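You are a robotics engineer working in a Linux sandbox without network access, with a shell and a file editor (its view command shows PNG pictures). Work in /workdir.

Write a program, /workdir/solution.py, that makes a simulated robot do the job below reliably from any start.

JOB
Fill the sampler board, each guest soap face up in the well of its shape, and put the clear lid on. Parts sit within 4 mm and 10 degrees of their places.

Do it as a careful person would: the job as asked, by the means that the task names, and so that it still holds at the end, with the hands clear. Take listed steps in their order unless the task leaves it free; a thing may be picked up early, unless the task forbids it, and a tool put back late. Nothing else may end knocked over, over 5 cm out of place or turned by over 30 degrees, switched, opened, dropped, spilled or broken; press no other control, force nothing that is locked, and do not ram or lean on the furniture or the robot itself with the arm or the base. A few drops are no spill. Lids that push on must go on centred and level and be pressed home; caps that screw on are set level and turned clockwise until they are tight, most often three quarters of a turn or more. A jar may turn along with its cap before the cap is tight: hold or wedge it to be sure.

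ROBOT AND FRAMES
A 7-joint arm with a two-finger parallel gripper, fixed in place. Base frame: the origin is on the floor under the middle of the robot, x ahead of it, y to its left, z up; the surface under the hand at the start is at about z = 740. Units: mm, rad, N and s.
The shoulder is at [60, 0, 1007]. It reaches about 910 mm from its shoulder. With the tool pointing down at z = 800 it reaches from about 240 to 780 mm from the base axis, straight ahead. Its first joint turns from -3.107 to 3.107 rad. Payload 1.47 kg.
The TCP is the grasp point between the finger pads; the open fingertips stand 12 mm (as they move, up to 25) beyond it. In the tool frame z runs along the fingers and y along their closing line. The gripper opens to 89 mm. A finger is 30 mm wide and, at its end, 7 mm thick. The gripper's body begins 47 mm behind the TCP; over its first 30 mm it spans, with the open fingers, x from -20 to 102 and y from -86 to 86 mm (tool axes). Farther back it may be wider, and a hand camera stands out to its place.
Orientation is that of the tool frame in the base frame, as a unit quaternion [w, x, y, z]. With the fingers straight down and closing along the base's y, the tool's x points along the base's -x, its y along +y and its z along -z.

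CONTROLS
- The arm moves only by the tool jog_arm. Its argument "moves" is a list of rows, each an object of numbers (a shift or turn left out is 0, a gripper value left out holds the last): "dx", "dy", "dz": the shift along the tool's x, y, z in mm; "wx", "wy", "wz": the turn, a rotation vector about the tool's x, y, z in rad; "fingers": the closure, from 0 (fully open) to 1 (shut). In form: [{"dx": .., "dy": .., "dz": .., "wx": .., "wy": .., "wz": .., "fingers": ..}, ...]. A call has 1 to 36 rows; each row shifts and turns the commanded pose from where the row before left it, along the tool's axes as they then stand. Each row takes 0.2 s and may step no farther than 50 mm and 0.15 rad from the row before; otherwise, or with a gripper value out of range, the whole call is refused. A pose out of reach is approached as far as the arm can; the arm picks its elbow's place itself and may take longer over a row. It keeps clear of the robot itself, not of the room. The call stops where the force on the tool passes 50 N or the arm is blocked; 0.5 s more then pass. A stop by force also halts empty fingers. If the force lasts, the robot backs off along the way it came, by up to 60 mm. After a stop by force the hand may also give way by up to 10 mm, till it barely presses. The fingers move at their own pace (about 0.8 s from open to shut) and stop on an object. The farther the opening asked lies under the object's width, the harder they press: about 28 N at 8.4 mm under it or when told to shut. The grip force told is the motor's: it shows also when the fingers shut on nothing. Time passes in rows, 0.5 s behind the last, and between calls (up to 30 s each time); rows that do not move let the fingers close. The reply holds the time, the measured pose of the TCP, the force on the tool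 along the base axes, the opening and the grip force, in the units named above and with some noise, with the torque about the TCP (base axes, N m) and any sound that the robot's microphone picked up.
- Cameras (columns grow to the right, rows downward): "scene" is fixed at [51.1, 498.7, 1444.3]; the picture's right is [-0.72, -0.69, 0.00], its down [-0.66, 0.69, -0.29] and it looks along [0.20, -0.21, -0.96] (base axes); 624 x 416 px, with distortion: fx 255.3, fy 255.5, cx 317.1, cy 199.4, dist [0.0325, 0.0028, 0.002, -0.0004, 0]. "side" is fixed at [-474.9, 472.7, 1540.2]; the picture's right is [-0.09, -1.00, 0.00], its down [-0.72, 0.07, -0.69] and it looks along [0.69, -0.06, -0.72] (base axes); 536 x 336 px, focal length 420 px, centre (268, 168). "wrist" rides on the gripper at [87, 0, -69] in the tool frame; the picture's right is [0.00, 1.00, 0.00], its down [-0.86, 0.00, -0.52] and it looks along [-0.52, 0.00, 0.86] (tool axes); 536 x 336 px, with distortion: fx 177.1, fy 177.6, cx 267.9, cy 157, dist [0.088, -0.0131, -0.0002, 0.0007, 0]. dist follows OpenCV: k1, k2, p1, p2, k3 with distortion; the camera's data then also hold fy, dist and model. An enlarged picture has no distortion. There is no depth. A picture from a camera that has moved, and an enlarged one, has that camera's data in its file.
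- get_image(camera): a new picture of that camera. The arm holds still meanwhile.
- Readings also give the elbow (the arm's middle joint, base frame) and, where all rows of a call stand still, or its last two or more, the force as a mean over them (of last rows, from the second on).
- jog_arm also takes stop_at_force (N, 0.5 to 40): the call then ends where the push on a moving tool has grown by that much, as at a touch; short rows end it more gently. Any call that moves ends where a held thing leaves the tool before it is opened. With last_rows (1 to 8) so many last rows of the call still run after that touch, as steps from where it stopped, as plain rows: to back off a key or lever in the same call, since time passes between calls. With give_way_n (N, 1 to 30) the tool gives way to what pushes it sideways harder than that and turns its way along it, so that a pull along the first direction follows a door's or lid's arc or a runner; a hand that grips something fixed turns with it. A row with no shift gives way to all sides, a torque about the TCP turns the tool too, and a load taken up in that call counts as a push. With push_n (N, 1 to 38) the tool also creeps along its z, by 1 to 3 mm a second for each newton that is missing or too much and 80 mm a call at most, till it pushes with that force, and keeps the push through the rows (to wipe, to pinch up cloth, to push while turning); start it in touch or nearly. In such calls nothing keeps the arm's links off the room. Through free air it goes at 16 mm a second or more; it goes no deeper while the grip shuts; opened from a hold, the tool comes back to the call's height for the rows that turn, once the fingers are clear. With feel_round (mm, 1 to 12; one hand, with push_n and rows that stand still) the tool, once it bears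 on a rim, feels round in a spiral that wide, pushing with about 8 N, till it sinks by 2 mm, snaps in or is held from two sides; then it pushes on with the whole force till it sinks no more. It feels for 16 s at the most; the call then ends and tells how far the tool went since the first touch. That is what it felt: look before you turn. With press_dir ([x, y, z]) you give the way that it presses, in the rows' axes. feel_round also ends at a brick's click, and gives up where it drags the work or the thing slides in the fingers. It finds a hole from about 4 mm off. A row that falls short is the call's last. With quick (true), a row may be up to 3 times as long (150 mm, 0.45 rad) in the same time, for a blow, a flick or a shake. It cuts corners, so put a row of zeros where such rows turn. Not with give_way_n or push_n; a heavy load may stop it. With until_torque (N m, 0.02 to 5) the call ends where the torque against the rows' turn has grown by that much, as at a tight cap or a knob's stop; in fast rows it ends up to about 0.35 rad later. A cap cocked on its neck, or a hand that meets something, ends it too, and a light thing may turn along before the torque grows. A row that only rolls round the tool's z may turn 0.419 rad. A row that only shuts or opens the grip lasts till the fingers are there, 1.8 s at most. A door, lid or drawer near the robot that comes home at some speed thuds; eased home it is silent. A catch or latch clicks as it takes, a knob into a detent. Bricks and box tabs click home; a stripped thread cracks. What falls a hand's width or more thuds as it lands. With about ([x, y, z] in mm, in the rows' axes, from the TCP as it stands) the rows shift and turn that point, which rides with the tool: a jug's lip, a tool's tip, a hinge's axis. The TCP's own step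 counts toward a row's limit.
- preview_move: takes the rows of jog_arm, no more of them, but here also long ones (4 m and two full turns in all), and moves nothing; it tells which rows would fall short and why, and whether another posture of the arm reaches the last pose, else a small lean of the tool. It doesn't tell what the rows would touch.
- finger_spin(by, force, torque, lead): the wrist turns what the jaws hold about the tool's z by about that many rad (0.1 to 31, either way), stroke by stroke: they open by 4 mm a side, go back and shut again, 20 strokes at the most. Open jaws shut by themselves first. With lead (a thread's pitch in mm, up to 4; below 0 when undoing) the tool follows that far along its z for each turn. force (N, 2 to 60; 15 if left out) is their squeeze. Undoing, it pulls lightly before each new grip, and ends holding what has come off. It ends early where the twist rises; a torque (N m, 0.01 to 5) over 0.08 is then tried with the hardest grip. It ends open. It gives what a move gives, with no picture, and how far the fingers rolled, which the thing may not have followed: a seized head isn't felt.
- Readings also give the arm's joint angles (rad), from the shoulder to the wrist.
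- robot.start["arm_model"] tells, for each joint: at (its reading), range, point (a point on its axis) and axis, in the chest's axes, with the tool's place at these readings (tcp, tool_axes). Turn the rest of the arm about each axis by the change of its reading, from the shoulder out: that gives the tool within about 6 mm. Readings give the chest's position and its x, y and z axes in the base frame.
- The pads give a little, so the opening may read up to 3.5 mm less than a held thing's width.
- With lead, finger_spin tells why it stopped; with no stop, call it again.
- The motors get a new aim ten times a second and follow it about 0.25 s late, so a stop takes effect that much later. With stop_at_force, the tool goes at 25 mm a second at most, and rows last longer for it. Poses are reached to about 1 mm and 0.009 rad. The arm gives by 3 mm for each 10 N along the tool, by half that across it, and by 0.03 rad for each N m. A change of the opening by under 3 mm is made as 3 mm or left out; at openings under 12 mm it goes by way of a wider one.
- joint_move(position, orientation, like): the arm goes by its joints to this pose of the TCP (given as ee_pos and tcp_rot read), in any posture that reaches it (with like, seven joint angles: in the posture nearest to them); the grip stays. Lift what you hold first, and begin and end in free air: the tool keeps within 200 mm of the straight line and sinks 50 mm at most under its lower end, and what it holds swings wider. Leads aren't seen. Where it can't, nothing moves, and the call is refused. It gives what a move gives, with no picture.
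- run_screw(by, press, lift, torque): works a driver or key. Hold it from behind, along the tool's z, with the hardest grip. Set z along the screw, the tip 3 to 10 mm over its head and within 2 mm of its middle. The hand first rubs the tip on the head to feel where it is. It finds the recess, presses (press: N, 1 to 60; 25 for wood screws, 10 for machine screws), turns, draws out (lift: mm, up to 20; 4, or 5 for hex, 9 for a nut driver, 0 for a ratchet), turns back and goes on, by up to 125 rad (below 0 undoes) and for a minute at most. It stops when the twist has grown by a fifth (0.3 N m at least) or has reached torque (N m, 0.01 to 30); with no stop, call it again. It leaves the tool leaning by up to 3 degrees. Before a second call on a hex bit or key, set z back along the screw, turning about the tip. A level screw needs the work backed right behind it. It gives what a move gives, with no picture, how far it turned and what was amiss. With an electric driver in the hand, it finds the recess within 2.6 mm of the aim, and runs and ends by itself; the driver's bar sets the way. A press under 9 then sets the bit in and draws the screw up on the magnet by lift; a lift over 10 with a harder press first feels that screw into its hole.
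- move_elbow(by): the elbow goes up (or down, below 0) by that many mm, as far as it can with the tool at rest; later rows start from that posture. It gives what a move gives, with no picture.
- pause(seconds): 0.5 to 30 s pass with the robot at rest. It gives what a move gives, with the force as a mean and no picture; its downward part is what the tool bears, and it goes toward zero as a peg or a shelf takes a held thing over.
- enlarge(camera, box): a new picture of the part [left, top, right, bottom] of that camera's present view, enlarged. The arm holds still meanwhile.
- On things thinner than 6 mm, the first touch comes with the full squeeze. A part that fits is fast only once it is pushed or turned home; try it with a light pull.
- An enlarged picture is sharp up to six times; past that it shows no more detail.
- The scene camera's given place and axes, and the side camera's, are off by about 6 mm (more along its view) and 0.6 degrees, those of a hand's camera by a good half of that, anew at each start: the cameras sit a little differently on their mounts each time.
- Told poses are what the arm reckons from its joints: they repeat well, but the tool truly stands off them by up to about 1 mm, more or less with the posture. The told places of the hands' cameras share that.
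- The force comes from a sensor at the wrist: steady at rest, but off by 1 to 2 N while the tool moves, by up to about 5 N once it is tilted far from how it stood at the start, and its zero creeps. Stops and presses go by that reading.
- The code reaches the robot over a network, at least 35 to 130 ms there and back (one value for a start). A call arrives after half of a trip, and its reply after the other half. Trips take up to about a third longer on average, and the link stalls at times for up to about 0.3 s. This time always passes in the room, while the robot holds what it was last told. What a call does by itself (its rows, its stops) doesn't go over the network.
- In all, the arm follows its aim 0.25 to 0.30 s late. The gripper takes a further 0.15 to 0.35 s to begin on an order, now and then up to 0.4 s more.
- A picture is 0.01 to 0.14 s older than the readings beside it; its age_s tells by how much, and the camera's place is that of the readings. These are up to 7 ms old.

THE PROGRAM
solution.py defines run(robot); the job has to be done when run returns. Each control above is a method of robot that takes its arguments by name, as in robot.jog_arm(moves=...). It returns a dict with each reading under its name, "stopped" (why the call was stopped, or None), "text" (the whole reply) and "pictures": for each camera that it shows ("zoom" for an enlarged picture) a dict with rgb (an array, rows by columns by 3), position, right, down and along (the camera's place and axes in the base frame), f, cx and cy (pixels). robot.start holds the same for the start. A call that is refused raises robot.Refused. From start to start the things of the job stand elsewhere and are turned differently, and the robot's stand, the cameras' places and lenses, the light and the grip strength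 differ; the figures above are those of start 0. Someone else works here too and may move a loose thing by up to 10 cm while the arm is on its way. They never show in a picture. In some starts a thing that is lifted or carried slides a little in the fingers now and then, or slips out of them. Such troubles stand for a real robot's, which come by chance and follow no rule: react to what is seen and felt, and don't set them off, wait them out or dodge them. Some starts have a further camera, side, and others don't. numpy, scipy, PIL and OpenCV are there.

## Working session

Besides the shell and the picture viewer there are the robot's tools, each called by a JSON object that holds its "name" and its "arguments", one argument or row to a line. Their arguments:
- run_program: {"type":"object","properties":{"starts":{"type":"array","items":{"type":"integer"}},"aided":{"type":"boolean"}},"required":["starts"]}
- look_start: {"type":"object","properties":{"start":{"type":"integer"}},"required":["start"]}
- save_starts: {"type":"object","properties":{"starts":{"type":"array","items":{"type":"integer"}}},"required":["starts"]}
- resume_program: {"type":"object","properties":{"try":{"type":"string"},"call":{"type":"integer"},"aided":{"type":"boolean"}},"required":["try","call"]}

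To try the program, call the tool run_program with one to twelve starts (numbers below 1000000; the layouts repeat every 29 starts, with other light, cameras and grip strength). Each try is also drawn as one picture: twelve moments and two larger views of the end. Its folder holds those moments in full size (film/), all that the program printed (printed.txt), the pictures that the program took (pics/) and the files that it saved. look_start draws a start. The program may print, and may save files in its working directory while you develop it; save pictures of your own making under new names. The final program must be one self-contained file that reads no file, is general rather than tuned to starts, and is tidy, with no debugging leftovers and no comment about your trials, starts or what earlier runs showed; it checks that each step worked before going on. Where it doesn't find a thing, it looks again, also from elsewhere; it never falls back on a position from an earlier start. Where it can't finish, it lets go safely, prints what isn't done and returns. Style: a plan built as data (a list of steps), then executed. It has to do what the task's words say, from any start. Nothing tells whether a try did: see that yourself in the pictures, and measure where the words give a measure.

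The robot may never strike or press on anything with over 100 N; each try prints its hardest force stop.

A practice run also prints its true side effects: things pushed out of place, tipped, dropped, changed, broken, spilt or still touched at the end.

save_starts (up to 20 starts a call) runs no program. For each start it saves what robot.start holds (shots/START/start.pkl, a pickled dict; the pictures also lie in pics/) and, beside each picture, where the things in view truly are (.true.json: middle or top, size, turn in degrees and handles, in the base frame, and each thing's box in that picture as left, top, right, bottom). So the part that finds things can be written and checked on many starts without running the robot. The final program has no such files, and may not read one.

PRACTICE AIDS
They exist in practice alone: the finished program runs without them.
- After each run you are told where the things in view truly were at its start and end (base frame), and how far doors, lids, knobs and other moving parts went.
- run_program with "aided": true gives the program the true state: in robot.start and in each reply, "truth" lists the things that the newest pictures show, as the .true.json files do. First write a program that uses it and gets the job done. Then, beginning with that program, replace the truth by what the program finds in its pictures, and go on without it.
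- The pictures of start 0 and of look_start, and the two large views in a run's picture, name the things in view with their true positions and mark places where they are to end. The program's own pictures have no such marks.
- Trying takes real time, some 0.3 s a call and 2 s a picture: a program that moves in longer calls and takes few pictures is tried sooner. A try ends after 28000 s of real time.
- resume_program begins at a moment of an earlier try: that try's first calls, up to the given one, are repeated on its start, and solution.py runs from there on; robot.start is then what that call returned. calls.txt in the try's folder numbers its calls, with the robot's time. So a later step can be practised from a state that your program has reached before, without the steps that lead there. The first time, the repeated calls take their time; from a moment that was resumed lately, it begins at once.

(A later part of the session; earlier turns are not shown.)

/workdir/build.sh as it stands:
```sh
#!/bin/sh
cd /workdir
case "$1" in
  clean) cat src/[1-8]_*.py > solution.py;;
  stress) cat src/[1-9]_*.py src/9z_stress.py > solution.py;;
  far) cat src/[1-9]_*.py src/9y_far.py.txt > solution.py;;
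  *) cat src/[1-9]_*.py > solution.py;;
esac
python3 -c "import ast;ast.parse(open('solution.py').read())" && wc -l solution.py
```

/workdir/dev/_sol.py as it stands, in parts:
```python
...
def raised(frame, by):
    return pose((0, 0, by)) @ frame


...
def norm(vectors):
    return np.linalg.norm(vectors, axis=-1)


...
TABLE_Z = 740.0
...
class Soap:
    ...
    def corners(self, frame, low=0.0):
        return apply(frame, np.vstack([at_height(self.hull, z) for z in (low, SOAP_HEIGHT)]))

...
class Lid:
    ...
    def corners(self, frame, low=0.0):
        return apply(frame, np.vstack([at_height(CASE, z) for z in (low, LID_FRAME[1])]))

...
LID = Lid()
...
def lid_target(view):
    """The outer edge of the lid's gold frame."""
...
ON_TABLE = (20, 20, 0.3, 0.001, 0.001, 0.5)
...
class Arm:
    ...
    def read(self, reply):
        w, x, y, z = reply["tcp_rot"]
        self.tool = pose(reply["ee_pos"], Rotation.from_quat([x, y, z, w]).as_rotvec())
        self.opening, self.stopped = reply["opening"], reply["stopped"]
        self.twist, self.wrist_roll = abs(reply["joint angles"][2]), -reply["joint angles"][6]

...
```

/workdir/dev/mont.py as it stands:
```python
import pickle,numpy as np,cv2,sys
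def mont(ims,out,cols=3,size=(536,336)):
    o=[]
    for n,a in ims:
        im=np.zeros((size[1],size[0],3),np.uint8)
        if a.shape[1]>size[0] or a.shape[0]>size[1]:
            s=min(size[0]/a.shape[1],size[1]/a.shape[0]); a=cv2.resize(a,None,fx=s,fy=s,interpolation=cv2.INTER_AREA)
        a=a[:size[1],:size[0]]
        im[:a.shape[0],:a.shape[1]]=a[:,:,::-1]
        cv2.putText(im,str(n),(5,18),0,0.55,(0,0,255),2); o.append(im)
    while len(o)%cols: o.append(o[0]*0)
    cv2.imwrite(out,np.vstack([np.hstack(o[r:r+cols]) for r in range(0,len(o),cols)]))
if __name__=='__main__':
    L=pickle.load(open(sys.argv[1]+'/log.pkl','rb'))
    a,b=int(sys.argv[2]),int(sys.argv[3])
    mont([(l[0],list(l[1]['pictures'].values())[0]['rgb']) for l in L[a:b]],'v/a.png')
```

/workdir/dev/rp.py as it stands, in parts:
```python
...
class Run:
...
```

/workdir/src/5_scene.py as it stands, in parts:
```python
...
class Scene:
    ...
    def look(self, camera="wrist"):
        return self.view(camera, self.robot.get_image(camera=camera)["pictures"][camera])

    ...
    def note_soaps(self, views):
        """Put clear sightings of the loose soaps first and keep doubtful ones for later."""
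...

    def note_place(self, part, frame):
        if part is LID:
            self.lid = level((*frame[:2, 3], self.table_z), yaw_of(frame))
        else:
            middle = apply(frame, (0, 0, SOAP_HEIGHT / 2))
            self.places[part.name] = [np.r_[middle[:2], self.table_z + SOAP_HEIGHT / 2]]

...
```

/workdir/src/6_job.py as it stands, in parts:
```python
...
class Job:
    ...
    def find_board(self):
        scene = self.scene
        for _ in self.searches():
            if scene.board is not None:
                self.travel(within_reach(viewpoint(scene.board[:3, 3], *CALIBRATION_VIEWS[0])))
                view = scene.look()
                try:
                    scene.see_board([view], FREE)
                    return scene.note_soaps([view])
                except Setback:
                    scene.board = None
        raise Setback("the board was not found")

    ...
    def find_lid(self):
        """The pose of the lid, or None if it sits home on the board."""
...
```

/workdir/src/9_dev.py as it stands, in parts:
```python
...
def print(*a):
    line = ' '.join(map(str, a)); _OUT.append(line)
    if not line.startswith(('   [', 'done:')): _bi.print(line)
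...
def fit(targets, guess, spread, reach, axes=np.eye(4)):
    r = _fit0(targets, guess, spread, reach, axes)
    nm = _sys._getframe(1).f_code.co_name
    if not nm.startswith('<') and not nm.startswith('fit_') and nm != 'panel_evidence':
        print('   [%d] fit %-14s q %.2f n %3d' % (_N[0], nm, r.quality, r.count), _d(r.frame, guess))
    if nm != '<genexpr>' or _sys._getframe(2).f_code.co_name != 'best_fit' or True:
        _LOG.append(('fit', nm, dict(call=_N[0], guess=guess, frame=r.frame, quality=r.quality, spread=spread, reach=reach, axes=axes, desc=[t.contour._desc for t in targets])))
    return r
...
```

```bash
cd /workdir && cat src/2_vision.py
```

```text
# ---------------------------------------------------------------- pictures

class View:
    """A picture with its camera. A view from the hand also knows where the fingers are."""

    def __init__(self, picture, table_tint=None, correction=np.eye(4), opening=None):
        self.rgb = np.float32(picture["rgb"])
        self.size = np.array(self.rgb.shape[1::-1])
        axes = np.column_stack([picture["right"], picture["down"], picture["along"]])
        self.told = pose(picture["position"], Rotation.from_matrix(axes).as_rotvec())
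        self.frame = self.told @ correction
        self.eye = self.frame[:3, 3]
        self.focal = np.array([picture["f"], picture.get("fy", picture["f"])])
        self.centre = np.array([picture["cx"], picture["cy"]]) - 0.5
        self.dist = np.array(picture.get("dist", np.zeros(5)), float)
        self.opening = opening
        self.tool = self.told @ inverse(CAMERA_MOUNT)
        logs = np.log(cv2.GaussianBlur(self.rgb, (0, 0), 0.8) + 6)
        tint = logs[..., [0, 2]] - logs[..., [1]]
        self.light = logs.mean(2)
        self.table_tint = greenest_tint(tint) if table_tint is None else table_tint
        self.tint = tint - np.float32(self.table_tint)
        self.table = norm(self.tint) < 0.05
        ground = self.table | (norm(self.tint - WOOD_TINT) < 0.08)
        self.light -= np.median(self.light[ground] if ground.any() else self.light)

    def project(self, points):
        """Pixels of points; those behind the camera land far outside the picture."""
        local = (np.asarray(points) - self.eye) @ self.frame[:3, :3]
        x, y = np.moveaxis(local[..., :2] / np.maximum(local[..., 2:], 1.0), -1, 0)
        k1, k2, p1, p2, k3 = self.dist
        r2 = np.minimum(x * x + y * y, 4.0)
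        gain = 1 + r2 * (k1 + r2 * (k2 + r2 * k3))
        x, y, xn, yn = x * gain, y * gain, np.clip(x, -2, 2), np.clip(y, -2, 2)
        x = x + 2 * p1 * xn * yn + p2 * (r2 + 2 * xn * xn)
        y = y + 2 * p2 * xn * yn + p1 * (r2 + 2 * yn * yn)
        return np.clip(np.stack([x, y], -1) * self.focal + self.centre, -9000, 9000)

    def on_plane(self, pixels, z):
        """Where the rays of pixels meet a level plane; those that miss it land far away."""
        flat = (np.asarray(pixels, float).reshape(-1, 1, 2) - self.centre) / self.focal
        flat = cv2.undistortPoints(flat, np.eye(3), self.dist)[:, 0]
        rays = at_height(flat, 1.0) @ self.frame[:3, :3].T
        return self.eye + rays * ((z - self.eye[2]) / np.minimum(rays[:, 2], -0.05))[:, None]

    def scale(self, point):
        """Pixels to the millimetre at a point."""
        return self.focal[0] / max((point - self.eye) @ self.frame[:3, 2], 20.0)

    def sample(self, image, pixels, border=cv2.BORDER_REPLICATE):
        return cv2.remap(image, np.float32(pixels), None, cv2.INTER_LINEAR, borderMode=border)

    def mask(self, polygons):
        image = np.zeros(self.light.shape, np.uint8)
        for polygon in polygons:
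            cv2.fillPoly(image, [np.int32(np.round(polygon * 8))], 1, shift=3)
        return image

    def shows(self, points, also_behind=False):
        """Which points are in the picture and not hidden by (or seen against) the hand."""
        pixels = self.project(points)
        shown = ((pixels > 3) & (pixels < self.size - 4)).all(-1)
        if self.opening is None:
            return shown
        to_tool = inverse(self.tool)
        eye = apply(to_tool, self.eye)
        rays = apply(to_tool, points) - eye + 1e-9
        for low, high in hand_boxes(self.opening):
            cuts = (low - [2, 0, 2] - eye) / rays, (high + [2, 0, 2] - eye) / rays
            enter, leave = np.minimum(*cuts).max(-1), np.maximum(*cuts).min(-1)
            shown &= ~((enter < leave) & (enter > 0) & (also_behind | (enter < 1)))
        return shown

    def likeness(self, tint, shade=0):
        """For each pixel, from 0 to 1, how well it matches a tint (and a shade)."""
        tint = np.asarray(tint)
        strength, way = norm(tint), unit(tint)
        along = self.tint @ way / strength
        across = self.tint @ [-way[1], way[0]] / (0.05 + 0.1 * strength)
        match = np.clip((along - 0.3) / 0.4, 0, 1) * np.exp(-(across / 1.3) ** 4)
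        match *= np.clip((1.45 + 0.06 / strength - along) / 0.3, 0, 1)
        if shade:
            match *= np.clip(0.5 + shade * (self.light + 0.42 + 0.2 * shade) / 0.2, 0, 1)
        if shade > 0:
            overexposed = (self.rgb.max(2) > 250) & (self.rgb.mean(2) > 225)
            match = np.maximum(match, overexposed)
        return np.float32(match)

    def table_outline(self):
        """The convex outline, in pixels, of the larger patches of table."""
        clean = cv2.morphologyEx(np.uint8(self.table), cv2.MORPH_OPEN, np.ones((5, 5)))
        _, labels, stats, _ = cv2.connectedComponentsWithStats(clean)
        areas = np.r_[0, stats[1:, cv2.CC_STAT_AREA]]
        rows, columns = np.nonzero(areas[labels] > 0.1 * areas.max())
        return hull(np.column_stack([columns, rows])) if len(rows) else None


def greenest_tint(tint):
    """The table's tint: the greenest of those that cover much of a wide picture."""
    edges = np.linspace(-0.6, 0.6, 121)
    counts = np.histogram2d(*tint.reshape(-1, 2).T, bins=(edges, edges))[0]
    share = ndimage.gaussian_filter(counts, 1.2)
    peaks = np.argwhere((share == ndimage.maximum_filter(share, 7)) & (share > 0.04 * share.max()))
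    peak = edges[min(peaks, key=max)] + 0.005
    return np.median(tint[norm(tint - peak) < 0.04], axis=0)


# ---------------------------------------------------------------- finding things roughly

def patches_of(likeness):
    """Patches of a colour; a second, stricter pass parts them from the wood and the lid's frame."""
    for least, width in ((0.5, 3), (0.9, 9)):
        mask = cv2.morphologyEx(np.uint8(likeness > least), cv2.MORPH_OPEN, np.ones((width, width)))
        count, labels, stats, middles = cv2.connectedComponentsWithStats(mask)
        for label in range(1, count):
            _, _, across, down, area = stats[label]
            yield labels == label, area, max(across, down), middles[label]


def soap_sightings(view, soap):
    """Patches that may be this soap, best first, as (score, middle in the base frame)."""
    table = view.table_outline()
    if table is None:
        return []
    ground = view.table | (view.likeness(WOOD_TINT) > 0.5)
    sightings = []
    for patch, area, span, pixel in patches_of(view.likeness(soap.tint, soap.shade)):
        middle = view.on_plane(pixel, TABLE_Z + SOAP_HEIGHT / 2)[0]
        if outside(table, pixel) > 2 or radius_of(middle) > 1000:
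            continue
        figures = [view.project(soap.corners(level((*middle[:2], TABLE_Z), yaw)))
                   for yaw in (0, 1, 2)]
        expected = max(np.mean([cv2.contourArea(np.float32(hull(f))) for f in figures]), 1.0)
        size = area / expected
        if not 0.2 < size < 1.7 or span > 2.2 * np.sqrt(expected) or not view.shows(middle, True):
            continue
        distance = ndimage.distance_transform_edt(~patch)
        free = ground[(distance > 2) & (distance < 3 + 0.25 * np.sqrt(expected))].mean()
        score = min(size / 0.7, 1.0, 1.2 / size) * (free if soap.shade else 0.6 + 0.4 * free)
        if score > 0.3:
            sightings.append((score, middle))
    return sorted(sightings, key=first, reverse=True)


def match_from_above(view, evidence, z, pattern, near, within):
    """The score and the level pose at which a pattern fits the evidence best, seen from above.

    pattern(points) weighs points of the thing's own plane; a score of 1 is a perfect match.
    """
    cell = 4.0
    table = view.table_outline()
    if table is None:
        return 0.0, None
    steps = np.arange(-within - 180, within + 181, cell)
    points = at_height(grid(steps, steps) + near[:2], z)
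    pixels = view.project(points)
    usable = view.shows(points, also_behind=True) & (outside(table, pixels) < 40)
    blurred = cv2.GaussianBlur(evidence, (0, 0), max(0.4 * cell * view.scale(near), 0.3))
    above = view.sample(blurred, pixels.reshape(len(steps), -1, 2))
    above *= usable.reshape(above.shape)
    own = np.arange(-180, 181, cell)
    weights = np.float32(pattern(grid(own, own)).reshape(len(own), -1))
    weights = np.where(weights > 0, weights / weights[weights > 0].sum(),
                       weights / -weights[weights < 0].sum())
    best = (0.0, None)
    for degrees in np.arange(0, 180, 2.0):
        spin = cv2.getRotationMatrix2D(((len(own) - 1) / 2,) * 2, -degrees, 1)
        template = cv2.warpAffine(weights, spin, weights.shape)
        _, score, _, corner = cv2.minMaxLoc(cv2.matchTemplate(above, template, cv2.TM_CCORR))
        if score > best[0]:
            middle = near[:2] - within + np.array(corner) * cell
            best = (score, level((*middle, TABLE_Z), np.radians(degrees)))
    return best


def find_board(view, near, within):
    """The score and rough pose, but for half a turn, of what looks most like the board."""
    def pattern(points):
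        edge = outside(SLAB, points)
        to_well = np.min([norm(points - soap.seat[:2, 3]) for soap in SOAPS.values()], axis=0)
        return 1.0 * ((edge < 0) & (to_well > 22)) - ((edge > 0) & (edge < 20) | (to_well < 12))

    return match_from_above(
        view, view.likeness(WOOD_TINT), TABLE_Z + BOARD_TOP, pattern, near, within)


def find_lid(view, near, within, board, lift=0.0):
    """The score and rough pose of what looks most like the lid, if it lay lift above the table."""
    def pattern(points):
        off_frame = np.abs(outside(CASE, points) + 2.5)
        return 1.0 * (off_frame < 5) - ((off_frame > 9) & (off_frame < 19))

    gold = np.clip((view.tint[..., 0] - view.tint[..., 1] - 0.08) / 0.3, 0, 1)
    if board is not None:
        around = along_edges(rectangle(340, 170), 10)[0]
        on_board = view.mask([view.project(apply(board, at_height(around, WELL_FLOOR)))])
        gold = np.where(on_board, np.clip((-view.tint[..., 1] - 0.35) / 0.15, 0, 1), gold)
    height = TABLE_Z + LID_FRAME[1] + lift
    score, frame = match_from_above(view, gold, height, pattern, near, within)
    return score, None if frame is None else raised(frame, lift)


# ---------------------------------------------------------------- measuring things by their edges

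Fit = namedtuple("Fit", "frame quality count")
# contour(frame) gives points on a thing's edges and the directions across them, in its own frame.
# An edge is a "step" in colour, a "dark" or "bright" line, or the "border" of the map inside.
Target = namedtuple("Target", "view contour kind inside", defaults=[None])


def prism_edges(polygon, spacing, eye, heights, bevels=(0.0, 0.0)):
    """Where a prism's rims border its outline, seen from eye (all in the prism's frame).

    Gives the points, the outward normals of their planes of sight, and which are upper edges.
    """
    points, normals = along_edges(polygon, spacing)
    facing = ((eye[:2] - points) * normals).sum(1) > 0
    low = np.flatnonzero(facing != (eye[2] < heights[0]))
    high = np.flatnonzero(facing != (eye[2] > heights[1]))
    points, normals = points[np.r_[low, high]], normals[np.r_[low, high]]
    upper = np.arange(len(points)) >= len(low)
    bevel = np.where(upper, bevels[1], bevels[0])
    core = at_height(points - normals * bevel[:, None],
                     np.where(upper, heights[1] - bevel, heights[0] + bevel))
    across = unit(np.cross(at_height(normals[:, ::-1] * [-1, 1], 0.0), core - eye))
    across *= np.sign((across * at_height(normals, 2.0 * upper - 1)).sum(1))[:, None]
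    return core + across * bevel[:, None], across, upper


def upright_edges(polygon, spacing, eye, heights):
    """The points and normals on those upright corners of a prism that border its outline."""
    after = unit(np.roll(polygon, -1, 0) - polygon)[:, ::-1] * [1, -1]
    before = np.roll(after, 1, 0)
    sight = polygon - eye[:2]
    convex = before[:, 0] * after[:, 1] > before[:, 1] * after[:, 0]
    grazed = convex & ((sight * after).sum(1) * (sight * before).sum(1) < 0)
    across = unit(sight[grazed, ::-1] * [1, -1])
    across *= np.sign((across * (after + before)[grazed]).sum(1))[:, None]
    zs = np.arange(heights[0] + 2, heights[1] - 2, spacing)
    points = at_height(np.repeat(polygon[grazed], len(zs), 0), np.tile(zs, grazed.sum()))
    return points, at_height(np.repeat(across, len(zs), 0), 0.0)


def soap_mask(view, soap, frame):
    """The pixels that a soap covers."""
    low, high = (view.project(apply(frame, at_height(soap.outline, z)))
                 for z in (0.3, SOAP_HEIGHT - 0.6))
    sides = np.stack([low, np.roll(low, 1, 0), np.roll(high, 1, 0), high], 1)
    return view.mask([low, high, *sides])


def covered(view, mask, points):
    return view.sample(mask, view.project(points)[None])[0] > 0


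def soap_targets(views, soap, upper_only=False):
    """A soap's outline and the panel on its face; of a seated soap only the upper part counts."""
    return [target for view in views
            for target in (outline_target(view, soap, upper_only), panel_target(view, soap))]


def outline_target(view, soap, upper_only=False):
    def contour(frame):
        eye = apply(inverse(frame), view.eye)
        heights = (0.0, SOAP_HEIGHT)
        points, across, upper = prism_edges(soap.outline, 1.0, eye, heights, soap.bevels)
        if upper_only:
            points, across = points[upper], across[upper]
        else:
            more = upright_edges(soap.outline, 1.5, eye, heights)
            points, across = np.vstack([points, more[0]]), np.vstack([across, more[1]])
        beside = apply(frame, points + across * (0.6 + 1.5 / view.scale(frame[:3, 3])))
        keep = view.shows(apply(frame, points), also_behind=soap.shade < 0)
        keep &= ~covered(view, soap_mask(view, soap, frame), beside)
        return points[keep], across[keep]

    return Target(view, contour, "step")


def panel_target(view, soap, kind="dark"):
    """The panel's low wall, a thin line where it faces the camera; dark on an upright soap."""
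    wall, normals = at_height(soap.panel[0], PANEL_Z), at_height(soap.panel[1], 0.0)

    def contour(frame):
        sight = unit(apply(inverse(frame), view.eye) - wall)
        keep = ((sight * normals).sum(1) > 0.2) & (sight[:, 2] > 0.18)
        keep &= view.shows(apply(frame, wall))
        return wall[keep], unit(np.cross(normals[:, [1, 0, 2]] * [-1, 1, 0], sight))[keep]

    return Target(view, contour, kind)


def board_target(view, filled=(), in_front=()):
    """The slab's edges and the rims of the empty wells; in_front: points of things in the way."""
    def contour(frame):
        eye = apply(inverse(frame), view.eye)
        points, across, upper = prism_edges(SLAB, 3.0, eye, (BOARD_TOP, BOARD_TOP))
        parts = [(points[upper], across[upper])]
        hidden = list(in_front)
        for soap in SOAPS.values():
            if soap.name in filled:
                hidden.append(soap.corners(frame @ soap.seat, BOARD_TOP - WELL_FLOOR))
            else:
                points, across, _ = prism_edges(soap.rim, 2.0, eye, (BOARD_TOP, BOARD_TOP))
                parts.append((points, -across))
        points, across = (np.vstack(part) for part in zip(*parts))
        mask = view.mask([hull(view.project(corners)) for corners in hidden])
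        placed = apply(frame, points)
        keep = view.shows(placed) & ~covered(view, cv2.dilate(mask, np.ones((9, 9))), placed)
        return points[keep], across[keep]

    wood = view.likeness(WOOD_TINT)
    usual = np.percentile(view.light[wood > 0.5], 60) if (wood > 0.5).any() else 0.0
    lit = np.clip((view.light - usual + 0.9) / 0.6, 0, 1)
    return Target(view, contour, "border", np.float32(wood * lit))


def lid_target(view):
    """The outer edge of the lid's gold frame."""
    def contour(frame):
        points, across, _ = prism_edges(CASE, 2.0, apply(inverse(frame), view.eye), LID_FRAME)
        keep = view.shows(apply(frame, points))
        return points[keep], across[keep]

    gold = np.clip((-view.tint[..., 1] - 0.2) / 0.25, 0, 1) * (view.tint[..., 0] > -0.05)
    return Target(view, contour, "border", np.float32(gold))


def normals_in(view, frame, across):
    """The directions in the picture that lead outward from a contour."""
    return unit((across @ frame[:3, :3].T @ view.frame[:3, :3])[:, :2])


def edge_offsets(target, pixels, normals, reach):
    """How far outward of each pixel the thing's edge lies, and how clear it is (0 to 1)."""
    def slope(profile, width, order=1):
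        return ndimage.gaussian_filter1d(profile, width, axis=1, order=order, mode="nearest")

    view = target.view
    offsets = np.arange(-reach - 4, reach + 4.1, 0.5)
    lines = pixels[:, None] + normals[:, None] * offsets[:, None]
    sideways = normals[:, None, ::-1] * [1, -1]
    colours = np.mean([view.sample(view.rgb, lines + k * sideways) for k in (-2, -1, 0, 1, 2)], 0)
    change = norm(slope(colours ** 2.2, 1.2))
    if target.kind == "border":
        width = max(2.4, reach / 4)
        clear = -slope(view.sample(target.inside, lines), width) * width * 2.9
    else:
        if target.kind != "step":
            bend = slope(colours.mean(2), 2.2, order=2)
            change = np.maximum(bend if target.kind == "dark" else -bend, 0)
        clear = norm(slope(colours, 2.0)) / 3.0 if target.kind == "step" else change / 0.6
        clear = np.where(clear >= ndimage.maximum_filter1d(clear, 5), np.tanh(clear), 0)
    best = (clear * np.exp(-(offsets / (1.5 * reach)) ** 2)).argmax(1)
    change *= np.exp(-((offsets - offsets[best, None]) / 2.5) ** 4)
    change = np.maximum(change - 0.5 * change.max(1, keepdims=True), 0) + 1e-9
    return change @ offsets / change.sum(1), np.clip(clear[np.arange(len(best)), best], 0, 1)


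def fit(targets, guess, spread, reach, axes=np.eye(4)):
    """Fit a thing's pose to its edges, which are at first looked for up to reach mm away.

    spread says how far the pose may stray from the guess: three shifts along and three turns
    about the given axes. The quality is the share of the contour that has an edge on it.
    """
    axes = np.kron(np.eye(2), axes[:3, :3])
    stiffness = axes @ np.diag(1 / np.square(spread)) @ axes.T
    frame, quality, count = guess, 0, 0
    for share in (1, 1, 0.7, 0.5, 0.35, 0.2, 0.1, 0, 0, 0):
        matrix, vector = stiffness.copy(), stiffness @ difference(guess, frame)
        hits = count = 0
        for target in targets:
            view = target.view
            points, across = target.contour(frame)
            if len(points) < 8:
                continue
            points, normals = apply(frame, points), normals_in(view, frame, across)
            scale = view.scale(points.mean(0))
            pixels, span = view.project(points), max(share * reach * scale, 3.0)
            offsets, clear = edge_offsets(target, pixels, normals, span)
            moves = np.stack([((view.project(points + shift) - pixels) * normals).sum(1) / 0.1
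                              for shift in np.eye(3) * 0.1], 1)
            rows = np.hstack([moves, np.cross(points - frame[:3, 3], moves)])
            weights = np.clip((clear - 0.25) / 0.35, 0, 1) / (1 + (offsets / (0.3 * span)) ** 2)
            matrix += rows.T @ (rows * weights[:, None]) / 4
            vector += rows.T @ (offsets * weights) / 4
            hits += ((clear > 0.35) & (np.abs(offsets) < max(1.2, 0.3 * scale))).sum()
            count += len(points)
        frame = nudged(frame, np.linalg.solve(matrix, vector))
        quality = hits / max(count, 40)
    return Fit(frame, quality, count)


def edge_maps(view, slack):
    """For eight directions, how clear an edge across it lies within slack pixels."""
    smooth = cv2.GaussianBlur(view.rgb, (0, 0), 1.2)
    down, right = np.gradient(smooth, axis=(0, 1))
    slopes = np.array([norm(np.cos(angle) * right + np.sin(angle) * down)
                       for angle in np.arange(8) * np.pi / 8], np.float32)
    clear = np.clip((slopes - 1.5 * np.roll(slopes, 4, 0) - 1.0) / 3.0, 0, 1)
    disc = cv2.getStructuringElement(cv2.MORPH_ELLIPSE, (2 * int(slack) + 1,) * 2)
    return np.array([cv2.GaussianBlur(cv2.dilate(part, disc), (0, 0), slack / 2) for part in clear])


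def search(targets, guesses, shifts, slack, count=5):
    """The guesses, each at its best shift, with most edges within slack mm of their contour."""
    middle = apply(guesses[0], (0, 0, SOAP_HEIGHT / 2))
    found, totals = np.zeros((len(guesses), len(shifts))), np.zeros((len(guesses), 1))
    for view, contour, _, _ in targets:
        centre, size = view.project(middle), view.scale(middle)
        edges = edge_maps(view, max(slack * size, 1.0))
        centres = np.float32(view.project(middle + shifts))[:, None]
        sizes = np.float32([view.scale(middle + shift) for shift in shifts])[:, None, None]
        for index, frame in enumerate(guesses):
            points, across = (part[::2] for part in contour(frame))
            normals = normals_in(view, frame, across)
            directions = np.round(np.arctan2(normals[:, 1], normals[:, 0]) / np.pi * 8).astype(int)
            figure = np.float32((view.project(apply(frame, points)) - centre) / size)
            pixels = np.clip(centres + sizes * figure + 0.5, 0, view.size - 1).astype(int)
            found[index] += edges[directions % 8, pixels[..., 1], pixels[..., 0]].sum(1)
            totals[index] += len(points)
    scores = (found / np.maximum(totals, 20)).max(1)
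    return [pose(shifts[found[index].argmax()]) @ guesses[index]
            for index in np.argsort(-scores)[:count]]


def face_likeness(view, soap, frame):
    """How much of the place of a soap's face has its colour."""
    face = apply(frame, at_height(np.vstack([soap.panel[0], soap.panel[0] / 2]), SOAP_HEIGHT))
    face = face[view.shows(face)]
    colour = view.likeness(soap.tint, soap.shade)
    return view.sample(colour, view.project(face)[None]).mean() if len(face) else 0.0


UNMOVED = (0.4, 0.4, 0.3, 0.001, 0.001, 0.002)
ON_TABLE = (20, 20, 0.3, 0.001, 0.001, 0.5)
IN_WELL = (0.7, 0.7, 0.4, 0.005, 0.005, 0.03)
IN_HAND = (2, 0.5, 2, 0.01, 0.05, 0.03)       # along and about the tool's axes
FREE = (20, 20, 20, 0.1, 0.1, 0.5)


def fit_standing_soap(view, soap, near, within):
    """The pose of a soap that stands level, within so many mm of a point under its middle."""
    targets = soap_targets([view], soap)
    steps = np.arange(-within, within + 0.1, 1.5)
    guesses = [level(near, yaw) for yaw in np.arange(0, 2 * np.pi / soap.order, np.pi / 30)]
    guesses = search(targets, guesses, grid(steps, steps, [0]), 1.0)
    return best_fit(fit(targets, guess, ON_TABLE, 2) for guess in guesses)


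def colour_area(view, soap, near):
    """How many square millimetres of a close view clearly have the soap's colour."""
    return (view.likeness(soap.tint, soap.shade) > 0.9).sum() / view.scale(near) ** 2


def middle_of_colour(views, soap, near):
    """The point, within 45 mm of near, that has the soap's colour round it in all the views."""
    steps = np.arange(-45, 46, 3.0)
    points = near + grid(steps, steps, np.arange(-3, 49, 3.0))
    scores = np.ones(len(points))
    for view in views:
        colour = view.likeness(soap.tint, soap.shade)
        colour = cv2.GaussianBlur(colour, (0, 0), 10 * view.scale(near))
        scores *= 0.03 + view.sample(colour, view.project(points)[None], cv2.BORDER_CONSTANT)[0]
    return points[scores.argmax()]


def orientations(soap, step):
    """Turns about step apart that give all of a soap's outlines; either side may be its face."""
    for tilt in np.linspace(0, np.pi / 2, round(np.pi / 2 / step) + 1):
        sweep = np.pi if tilt == np.pi / 2 else 2 * np.pi
        for way in np.linspace(0, sweep, round(sweep * np.sin(tilt) / step) or 1, endpoint=False):
            tilted = pose(turn=tilt * np.array([np.cos(way), np.sin(way), 0]))
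            for yaw in np.arange(0, 2 * np.pi / soap.order - 0.01, step):
                yield tilted @ level((0, 0, 0), yaw)


def fit_fallen_soap(views, soap, near):
    """The pose of a soap that may lie any way up, on the table or on other things."""
    targets = [outline_target(view, soap) for view in views]
    middle = pose(middle_of_colour(views, soap, near))
    guesses = [middle @ turn @ pose((0, 0, -SOAP_HEIGHT / 2))
               for turn in orientations(soap, np.pi / 12)]
    steps = np.arange(-7.5, 7.6, 2.5)
    guesses = search(targets, guesses, grid(steps, steps, np.arange(-15, 5.1, 2.5)), 1.8, 20)
    found = best_fit(fit(targets, guess, FREE, 3) for guess in guesses)
    frame = max((found.frame, found.frame @ TURNED_OVER),
                key=lambda frame: sum(panel_evidence(view, soap, frame) for view in views))
    return found._replace(frame=frame)


def panel_evidence(view, soap, frame):
    """Above 0 where the view shows the panel on the side that the pose takes for the face."""
    frame = fit([outline_target(view, soap)], frame, (1, 1, 1, 0.01, 0.01, 0.01), 1.5).frame
    dark, bright = (fit([panel_target(view, soap, kind)], frame, (0.05,) * 3 + (0.001,) * 3, 0)
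                    for kind in ("dark", "bright"))
    return (dark.quality + bright.quality) * max(dark.count, 40) - 0.35 * dark.count


def fit_soap_again(view, soap, guess):
    """The pose of a soap at rest that was measured before, if from farther away."""
    targets, steps = soap_targets([view], soap), np.arange(-6, 6.1, 1.5)
    found = fit(targets, guess, ON_TABLE, 1.5)
    if found.quality > 0.85:
        return found
    guesses = [nudged(guess, np.r_[np.zeros(5), yaw]) for yaw in (-0.2, -0.1, 0, 0.1, 0.2)]
    guesses = search(targets, guesses, grid(steps, steps, [0]), 1.0, 3)
    return best_fit([found] + [fit(targets, guess, ON_TABLE, 2) for guess in guesses])


def fit_held_soap(view, soap, guess):
    """The pose of a soap between the fingers, where it may have slid along the pads."""
    targets, axes = soap_targets([view], soap), view.tool[:3, :3]
    found = fit(targets, guess, IN_HAND, 1, view.tool)
    if found.quality > 0.85:
        return found
    middle = pose(apply(guess, (0, 0, SOAP_HEIGHT / 2)))
    guesses = [middle @ pose(turn=axes @ (0, tilt, yaw)) @ inverse(middle) @ guess
               for tilt in np.arange(-0.6, 0.61, 0.06) for yaw in (-0.1, 0, 0.1)]
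    shifts = grid(np.arange(-12, 12.1, 1.2), [0], np.arange(-6, 12.1, 1.2)) @ axes.T
    slid = best_fit(fit(targets, guess, IN_HAND, 1.5, view.tool)
                    for guess in search(targets, guesses, shifts, 0.8, 8))
    return slid if slid.quality > found.quality + 0.08 else found


def fit_held_lid(views, guess):
    """The pose of the lid, held by its knob, where it may have slid or swung."""
    targets, tool = [lid_target(view) for view in views], views[0].tool
    found = fit(targets, guess, IN_HAND, 3, tool)
    if found.quality > 0.85:
        return found
    knob = pose(apply(guess, (0, 0, KNOB_TOP - 8)))
    swings = [knob @ pose(turn=tool[:3, :3] @ (0, tilt, yaw)) @ inverse(knob)
              for tilt in (-0.3, -0.15, 0, 0.15, 0.3) for yaw in (-0.15, 0, 0.15)]
    loose = (6, 0.7, 6, 0.02, 0.2, 0.2)
    return best_fit([found] + [fit(targets, swing @ guess, loose, 12, tool) for swing in swings])


def fit_fallen_lid(views, guesses):
    """The pose of a lid that may lie askew on the board."""
    targets, top = [lid_target(view) for view in views], pose((0, 0, LID_FRAME[1]))
    tilts = [(0, 0, 0), (0.15, 0, 0), (-0.15, 0, 0), (0, 0.08, 0), (0, -0.08, 0)]
    found = best_fit(fit(targets, guess @ top @ pose(turn=tilt) @ inverse(top), FREE, 20)
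                     for guess in guesses for tilt in tilts)
    return fit(targets, found.frame, FREE, 5)


def best_fit(fits):
    return max(fits, key=lambda result: result.quality)


def solve_mount(views, boards):
    """The hand camera's true place on its mount, from the board as fitted in several views.

    Gives the correction of the camera's pose, the board's pose and the largest disagreement.
    """
    corners = at_height(SLAB, BOARD_TOP)
    seen = [apply(inverse(view.frame) @ board, corners) for view, board in zip(views, boards)]

    def misses(x):
        mount, board = pose(x[:3], x[3:6]), level(x[6:9], x[9])
        return np.array([apply(view.told @ mount, points) - apply(board, corners)
                         for view, points in zip(views, seen)])

    def costs(x):
        return np.r_[misses(x).ravel() / 0.6, x[:3] / 4, x[3:6] / 0.01, (x[8] - TABLE_Z) / 1.5]

    guess = np.r_[np.zeros(6), boards[-1][:3, 3], yaw_of(boards[-1])]
    x = optimize.least_squares(costs, guess, x_scale="jac").x
    return pose(x[:3], x[3:6]), level(x[6:9], x[9]), norm(misses(x)).max()
```

```bash
cd /workdir && python3 - <<'E'
import re
p='src/5_scene.py'; s=open(p).read()
s=s.replace('''    def note_place(self, part, frame):
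''','''    def follow_lid(self, view):
        """Correct the lid's place where a view shows enough of it, as it may have been moved."""
        rough = None if self.lid is None else find_lid(view, self.lid[:3, 3], 110, self.board)[1]
        if rough is not None:
            found = fit([lid_target(view)], raised(rough, self.table_z - TABLE_Z), ON_TABLE, 12)
            if found.quality > 0.7 and found.count > 150:
                self.note_place(LID, found.frame)

    def note_place(self, part, frame):
''')
open(p,'w').write(s)
p='src/6_job.py'; s=open(p).read()
s=s.replace('''                view = scene.look()
                scene.note_soaps([view])
''','''                view = scene.look()
                scene.follow_lid(view)
                scene.note_soaps([view])
''')
open(p,'w').write(s)
E
./build.sh clean; head -20 dev/draw.py; ls runs/*/log.pkl | wc -l; ls runs/*/log.pkl | sed 's/_.*//' | sort | uniq -c
cat > dev/t_follow.py <<'E'
from rp import *
import time
np.set_printoptions(precision=1,suppress=True)
def dist(a,b): return min(norm(LID.corners(a)[:,:2]-LID.corners(b@t)[:,:2]).max() for t in LID.turns)
for d in sys.argv[1:]:
    n=d.split('/')[-1]; R=Run(n[:3].lstrip('0')+'.'+n.split('start')[1])
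    late=[f for f in R.fits if f['who']=='find_lid' and f['quality']>0.8]
    if not late: continue
    late=late[0]; out=[]; first_=None; T=0
    for i,v in R.V.items():
        if i<0 or R.L[i][0]!='get_image' or v['lid'] is None or R.call[i]>=late['call']-1 or R.call[i]<20 or v['opening'] is None or v['opening']<80: continue
        if first_ is None: first_=v['lid']
        view=R.view(i); t=time.time()
        sc,rough=find_lid(view,v['lid'][:3,3],110,v['board'])
        if rough is None: out.append('-'); continue
        f=fit([lid_target(view)],raised(rough,v['table_z']-TABLE_Z),ON_TABLE,12); T=max(T,time.time()-t)
        ok=f.quality>0.7 and f.count>150
        out.append('%s%d:q%.2f n%d %.0f/%.0f'%('*' if ok else ' ',R.call[i],f.quality,f.count,dist(f.frame,first_),dist(f.frame,late['frame'])))
    print(n,'moved %.0f'%dist(first_,late['frame']),'%.1fs'%T,' |'.join(out),flush=True)
E
cd dev && python3 t_follow.py ../runs/025_* ../runs/024_*
```

```text
1849 solution.py
from S import *
def resid(target,frame):
    v=target.view; p,a=target.contour(frame)
    P=apply(frame,p); px=v.project(P); n=normals_in(v,frame,a)
    off,cl=edge_offsets(target,px,n,3.0)
    return p,a,px,off,cl,v.scale(P.mean(0))
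def draw(targets,frame,up=2):
    targets=targets if isinstance(targets,list) else [targets]
    v=targets[0].view
    im=cv2.resize(np.uint8(v.rgb),None,fx=up,fy=up,interpolation=cv2.INTER_CUBIC)
    for target in targets:
      if len(target.contour(frame)[0]):
        p,a,px,off,cl,sc=resid(target,frame)
        for q,o,c in zip(px,off,cl):
            good=c>.35 and abs(o)<max(1.2,.3*sc)
            cv2.circle(im,tuple(np.int32(((q+.5)*up-.5)*16)),16,(0,255,0) if good else (255,0,0),-1,cv2.LINE_AA,4)
    return im
85
      1 runs/004
      1 runs/005
      1 runs/006
      1 runs/007
      1 runs/008
      4 runs/009
      8 runs/010
      2 runs/011
      5 runs/012
      1 runs/013
      3 runs/014
      8 runs/015
      6 runs/016
     10 runs/017
     10 runs/018
      9 runs/019
      1 runs/022
      1 runs/023
      6 runs/024
      6 runs/025
025_start1 moved 21 0.1s  33:q0.06 n206 256/272 |- |- |- |- |- |- | 150:q1.00 n141 22/2 |- |- |-
025_start17 moved 26 0.1s  34:q0.58 n206 28/3 |- | 69:q0.16 n82 345/367 |- | 103:q0.63 n107 71/74 | 123:q0.00 n55 276/299 | 140:q0.00 n177 299/320 | 157:q0.25 n14 342/317 |-
025_start20 moved 67 0.1s  30:q0.90 n110 2/66 |*48:q0.98 n249 5/68 |*58:q0.80 n374 67/5 |*68:q0.94 n304 65/2 | 78:q0.10 n68 257/196 | 96:q0.25 n107 340/369 |- | 125:q0.26 n116 344/385 | 127:q0.33 n73 344/366 |- | 158:q0.15 n18 310/323 | 170:q0.11 n73 301/322 | 172:q0.67 n48 324/308 | 189:q0.10 n162 320/328 | 207:q0.56 n43 294/296 | 225:q0.99 n106 67/4 |*244:q0.96 n210 67/1 |-
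025_start27 moved 3 0.1s *34:q0.71 n163 6/3 | 51:q0.00 n0 187/189 | 68:q0.09 n99 347/349 |- |- |- | 142:q0.68 n155 6/4 | 160:q0.00 n9 265/267 |-
025_start28 moved 9 0.1s  34:q0.67 n210 8/5 |- | 75:q0.00 n0 147/141 |- |- | 127:q0.38 n123 8/8 | 134:q0.07 n16 209/203 | 136:q0.95 n79 8/3 |- |*172:q0.88 n261 8/3 |-
025_start4 moved 10 0.1s *34:q0.99 n159 13/3 | 52:q0.15 n72 346/341 | 71:q0.15 n144 380/375 | 88:q0.00 n0 272/262 |- |- | 142:q0.15 n120 225/221 | 160:q0.00 n0 170/166 |-Traceback (most recent call last):
  File "/workdir/dev/t_follow.py", line 19, in <module>
    print(n,'moved %.0f'%dist(first_,late['frame']),'%.1fs'%T,' |'.join(out),flush=True)
                         ~~~~^^^^^^^^^^^^^^^^^^^^^^
  File "/workdir/dev/t_follow.py", line 4, in dist
    def dist(a,b): return min(norm(LID.corners(a)[:,:2]-LID.corners(b@t)[:,:2]).max() for t in LID.turns)
                          ~~~^^^^^^^^^^^^^^^^^^^^^^^^^^^^^^^^^^^^^^^^^^^^^^^^^^^^^^^^^^^^^^^^^^^^^^^^^^^^
  File "/workdir/dev/t_follow.py", line 4, in <genexpr>
    def dist(a,b): return min(norm(LID.corners(a)[:,:2]-LID.corners(b@t)[:,:2]).max() for t in LID.turns)
                                   ~~~~~~~~~~~^^^
  File "/workdir/dev/_sol.py", line 197, in corners
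    return apply(frame, np.vstack([at_height(CASE, z) for z in (low, LID_FRAME[1])]))
  File "/workdir/dev/_sol.py", line 39, in apply
    return np.asarray(points) @ frame[:3, :3].T + frame[:3, 3]
                                ~~~~~^^^^^^^^
TypeError: 'NoneType' object is not subscriptable
```

```bash
cd /workdir/dev && cat > t_follow.py <<'E'
from rp import *
import time
def dist(a,b): return min(norm(LID.corners(a)[:,:2]-LID.corners(b@t)[:,:2]).max() for t in LID.turns)
rows=[]
for d in sys.argv[1:]:
  try:
    n=d.split('/')[-1]; R=Run(n[:3].lstrip('0')+'.'+n.split('start')[1])
    late=[f for f in R.fits if f['who']=='find_lid' and f['quality']>0.8]
    if not late: continue
    late=late[0]; first_=None
    for i,v in R.V.items():
        if i<0 or R.L[i][0]!='get_image' or v['lid'] is None or R.call[i]>=late['call']-1 or R.call[i]<20 or v['opening'] is None or v['opening']<80: continue
        if first_ is None: first_=v['lid']
        view=R.view(i)
        sc,rough=find_lid(view,v['lid'][:3,3],110,v['board'])
        if rough is None: continue
        f=fit([lid_target(view)],raised(rough,v['table_z']-TABLE_Z),ON_TABLE,12)
        rows.append((n,R.call[i],f.quality,f.count,min(dist(f.frame,first_),dist(f.frame,late['frame']))))
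  except Exception as e: print(d,repr(e))
pickle.dump(rows,open('/tmp/follow.pkl','wb'))
for q in (.5,.6,.7):
  for n in (100,150,200):
    a=[r for r in rows if r[2]>q and r[3]>n]; print(q,n,len(a),'wrong',sum(r[4]>20 for r in a))
print([r for r in rows if r[2]>.5 and r[3]>100 and r[4]>20])
E
timeout 560 python3 t_follow.py ../runs/01[5-9]_* ../runs/024_* ../runs/025_*
```

```text
0.5 100 120 wrong 13
0.5 150 70 wrong 2
0.5 200 37 wrong 0
0.6 100 104 wrong 9
0.6 150 58 wrong 1
0.6 200 29 wrong 0
0.7 100 79 wrong 4
0.7 150 43 wrong 0
0.7 200 19 wrong 0
[('015_start17', 166, np.float64(0.6330275229357798), 109, np.float64(82.25212049902126)), ('015_start17', 325, np.float64(0.5933333333333334), 150, np.float64(52.03530602633322)), ('015_start19', 28, np.float64(0.6814814814814815), 135, np.float64(56.19098779764697)), ('015_start19', 199, np.float64(0.9210526315789473), 114, np.float64(93.00842437488434)), ('016_start18', 131, np.float64(0.7227722772277227), 101, np.float64(306.0861510368708)), ('016_start25', 30, np.float64(0.5086206896551724), 116, np.float64(305.06502264784905)), ('016_start3', 40, np.float64(0.6524064171122995), 187, np.float64(47.97091209606418)), ('016_start6', 324, np.float64(0.5515463917525774), 194, np.float64(55.602853919061914)), ('017_start32', 65, np.float64(0.6066666666666667), 150, np.float64(113.89744065058431)), ('017_start34', 167, np.float64(0.8793103448275862), 116, np.float64(23.391664496914174)), ('018_start39', 34, np.float64(0.9076923076923077), 130, np.float64(306.0484543638696)), ('018_start41', 32, np.float64(0.5333333333333333), 150, np.float64(302.23849273611404)), ('025_start17', 103, np.float64(0.6261682242990654), 107, np.float64(70.51195953913493))]
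```

```bash
cd /workdir/dev && cat t_rake.py; timeout 500 python3 t_rake.py 2>&1 | tail -40
```

```text
from t_far import *
import time
rng=np.random.default_rng(0)
for i in range(29):
    j,T=load(i); sc=j.scene
    F={n:level((*t['centre'][:2],740),np.radians(t['yaw'])) for n,t in T.items()}
    sc.board=F['sampler']; sc.lid=F['clear']
    for n in SOAPS:
        c=F[n][:3,3]; r=radius_of(c)
        if r<765: continue
        sc.filled=set(SOAPS)-{n}; o=[]
        for rr in np.unique([868,min(r+100,900),r+100]):
            if rr<868: continue
            p=around_shoulder(rr,azimuth_of(c),740); sc.note_place(SOAPS[n],level(p,0)); t=time.time()
            m=j.planner(LID,SOAPS[n]).raking(sc.lid,p,sc.table)
            if m.grip is None: o.append('%d NONE'%rr); continue
            tool=m.stop@m.grip.tool; pt=inward(p,RAKE_WAY)@tool
            o.append('%d: cost %.1f lean %.2f yaw %.0f bend %.2f/%.2f/%.2f %.0fs;'%(rr,m.cost,np.pi-tilt_of(tool),np.degrees(wrap(yaw_of(m.stop)-azimuth_of(p))),arm_for(sc.lid@m.grip.tool).bend,arm_for(tool).bend,arm_for(pt).bend,time.time()-t))
        print(i,n,round(r),*o,flush=True)
1 diamond 852 868: cost 3.3 lean 0.23 yaw 150 bend 0.52/0.96/0.62 1s; 900: cost 5.4 lean 0.38 yaw 150 bend 0.43/0.81/0.49 0s; 952: cost 9.2 lean 0.53 yaw 0 bend 0.85/0.59/0.21 1s;
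1 square 814 868: cost 5.2 lean 0.38 yaw 120 bend 0.43/0.70/0.38 0s; 900: cost 7.5 lean 0.45 yaw 120 bend 0.42/0.69/0.32 0s; 913: cost 8.6 lean 0.53 yaw 120 bend 0.43/0.58/0.22 0s;
2 heart 793 868: cost 3.6 lean 0.23 yaw 30 bend 0.74/0.96/0.62 1s; 892: cost 5.0 lean 0.30 yaw 30 bend 0.53/0.82/0.48 1s;
3 clover 767 868: cost 4.1 lean 0.37 yaw -120 bend 0.62/0.80/0.46 1s;
3 oval 778 868: cost 3.6 lean 0.23 yaw -30 bend 0.88/0.96/0.62 1s; 877: cost 4.3 lean 0.30 yaw -30 bend 0.90/0.85/0.54 1s;
4 triangle 832 868: cost 3.1 lean 0.23 yaw -150 bend 0.64/0.96/0.62 1s; 900: cost 5.2 lean 0.38 yaw -150 bend 0.42/0.81/0.49 1s; 932: cost 7.1 lean 0.45 yaw -180 bend 0.49/0.66/0.30 1s;
17 triangle 826 868: cost 7.4 lean 0.23 yaw 180 bend 0.60/0.88/0.56 1s; 900: cost 6.0 lean 0.37 yaw 180 bend 0.46/0.68/0.36 1s; 925: cost 7.2 lean 0.45 yaw 150 bend 0.77/0.63/0.29 1s;
18 square 779 868: cost 3.6 lean 0.23 yaw -150 bend 0.65/0.96/0.62 1s; 879: cost 4.3 lean 0.30 yaw -150 bend 0.69/0.86/0.54 1s;
19 diamond 788 868: cost 9.6 lean 0.67 yaw -120 bend 1.29/0.49/0.25 0s; 888: cost 11.6 lean 0.67 yaw 120 bend 1.27/0.42/0.12 0s;
19 oval 797 868: cost 6.1 lean 0.23 yaw -30 bend 0.70/0.96/0.62 0s; 897: cost 5.2 lean 0.37 yaw -30 bend 0.74/0.80/0.48 0s;
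20 oval 851 868: cost 3.3 lean 0.23 yaw 30 bend 0.52/0.96/0.62 1s; 900: cost 5.3 lean 0.37 yaw 30 bend 0.44/0.81/0.49 1s; 951: cost 9.8 lean 0.53 yaw -30 bend 0.47/0.59/0.21 1s;
24 square 803 868: cost 3.4 lean 0.23 yaw -30 bend 0.54/0.96/0.62 1s; 900: cost 5.2 lean 0.37 yaw -30 bend 0.53/0.81/0.49 1s; 902: cost 5.5 lean 0.37 yaw -30 bend 0.53/0.83/0.49 1s;
25 diamond 786 868: cost 3.6 lean 0.23 yaw 150 bend 0.66/0.96/0.62 1s; 886: cost 4.7 lean 0.30 yaw 150 bend 0.70/0.89/0.55 1s;
27 square 801 868: cost 3.5 lean 0.23 yaw -30 bend 0.45/0.96/0.62 1s; 900: cost 5.3 lean 0.37 yaw 30 bend 0.68/0.81/0.49 1s; 900: cost 5.5 lean 0.37 yaw 30 bend 0.68/0.82/0.49 1s;
28 oval 845 868: cost 3.4 lean 0.23 yaw -30 bend 0.50/0.96/0.62 1s; 900: cost 5.3 lean 0.38 yaw -30 bend 0.50/0.81/0.49 1s; 944: cost 8.7 lean 0.52 yaw 150 bend 0.92/0.55/0.19 1s;
```

```bash
cd /workdir && ./build.sh clean && awk 'length>100' solution.py | wc -l; grep -n -i -E "DEV|TEST|open\(|pickle|truth" solution.py; python3 -m pyflakes solution.py 2>&1 | head; cat dev/measure020.py
```

```text
1849 solution.py
0
119:    depths = [cv2.pointPolygonTest(np.float32(polygon), tuple(point), True) for point in points]
python3.13: No module named pyflakes
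import sys; sys.path.insert(0,'/workdir')
import numpy as np, solution as S
names="heart star hexagon oval moon clover drop square triangle diamond".split()
# board, ten soaps, lid: x y turn, as told at the end of each try (all soaps z 762, lid z 780)
E={100:"491 19 4|376 42 3|432 47 4|490 49 63|547 53 3|602 57 4|380 -18 -86|436 -13 4|494 -10 -87|555 -9 -116|607 -3 4|492 19 -176",
101:"546 106 -9|439 154 -10|495 146 -9|552 136 -9|608 128 -9|663 119 -9|429 94 81|486 85 -9|542 77 -9|594 66 111|655 59 171|547 106 171",
102:"412 43 -89|441 156 -89|441 99 127|443 43 91|444 -14 90|443 -70 -89|381 157 91|382 100 -89|383 42 -89|381 -19 151|384 -72 90|413 43 91",
103:"628 -8 18|510 -15 18|564 1 162|620 21 -42|673 38 18|726 56 18|529 -72 -162|582 -53 19|638 -35 18|689 -22 140|746 0 -161|628 -8 18",
104:"530 157 -89|559 272 -90|560 216 -18|561 158 30|562 101 90|561 45 -90|499 272 -90|500 214 -90|501 157 -179|498 105 31|502 43 -91|531 157 -90",
105:"620 132 38|512 86 38|556 120 -178|602 157 157|647 190 38|690 225 38|548 39 -142|593 75 38|638 109 -52|688 145 -82|728 180 -142|619 132 -142",
106:"245 523 -44|184 624 -45|226 585 -116|265 545 -164|307 506 130|347 467 -44|142 582 -134|183 542 -44|224 502 -45|268 466 -44|305 422 -44|245 523 136",
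107:"607 60 -179|721 31 -179|664 29 -180|608 30 -179|550 30 0|494 30 -179|720 91 -89|663 89 -179|607 90 90|545 93 60|493 89 1|606 60 -179",
108:"501 471 136|562 371 135|520 409 136|481 451 16|440 491 -44|400 529 136|605 413 -135|563 452 135|523 493 -136|479 530 136|441 573 135|502 471 -44",
109:"438 50 -90|468 164 -89|469 106 -161|469 50 150|469 -6 -90|469 -62 -90|408 165 -90|409 107 -90|408 50 -90|406 -2 30|409 -64 89|438 51 -90",
110:"509 162 -91|542 276 -92|541 217 -164|540 162 -152|539 104 89|537 49 -91|482 277 -92|481 220 -92|480 164 89|483 106 -92|476 48 -91|510 162 89",
111:"610 93 -179|724 65 -178|669 65 -35|611 63 -59|554 63 -179|497 62 -179|724 125 1|667 123 -180|610 124 -89|557 126 -60|495 122 0|609 93 1"}
for s,t in E.items():
    r=[np.array(p.split(),float) for p in t.split('|')]; b=r[0]; by=np.radians(b[2]); out=[]
    for n,p in zip(names,r[1:]):
        so=S.SOAPS[n]; wy=S.yaw_of(so.seat)
        o=S.turned(so.outline,wy); mid=(o.min(0)+o.max(0))/2       # the told middle is that of the soap's own box
        origin=p[:2]-S.turned(mid,np.radians(p[2]))
        d=np.linalg.norm(origin-(b[:2]+S.turned(so.seat[:2,3],by)))
        per=360/so.order; a=abs((p[2]-b[2]+per/2)%per-per/2); out.append((d,a,n))
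    l=r[-1]
    print(s,'worst shift %.1f mm (%s), worst turn %.0f deg (%s); lid %.1f mm %.0f deg'%(max(out)[0],max(out)[2],max(o[1] for o in out),max(out,key=lambda o:o[1])[2],np.linalg.norm(l[:2]-b[:2]),abs((l[2]-b[2]+90)%180-90)))
```

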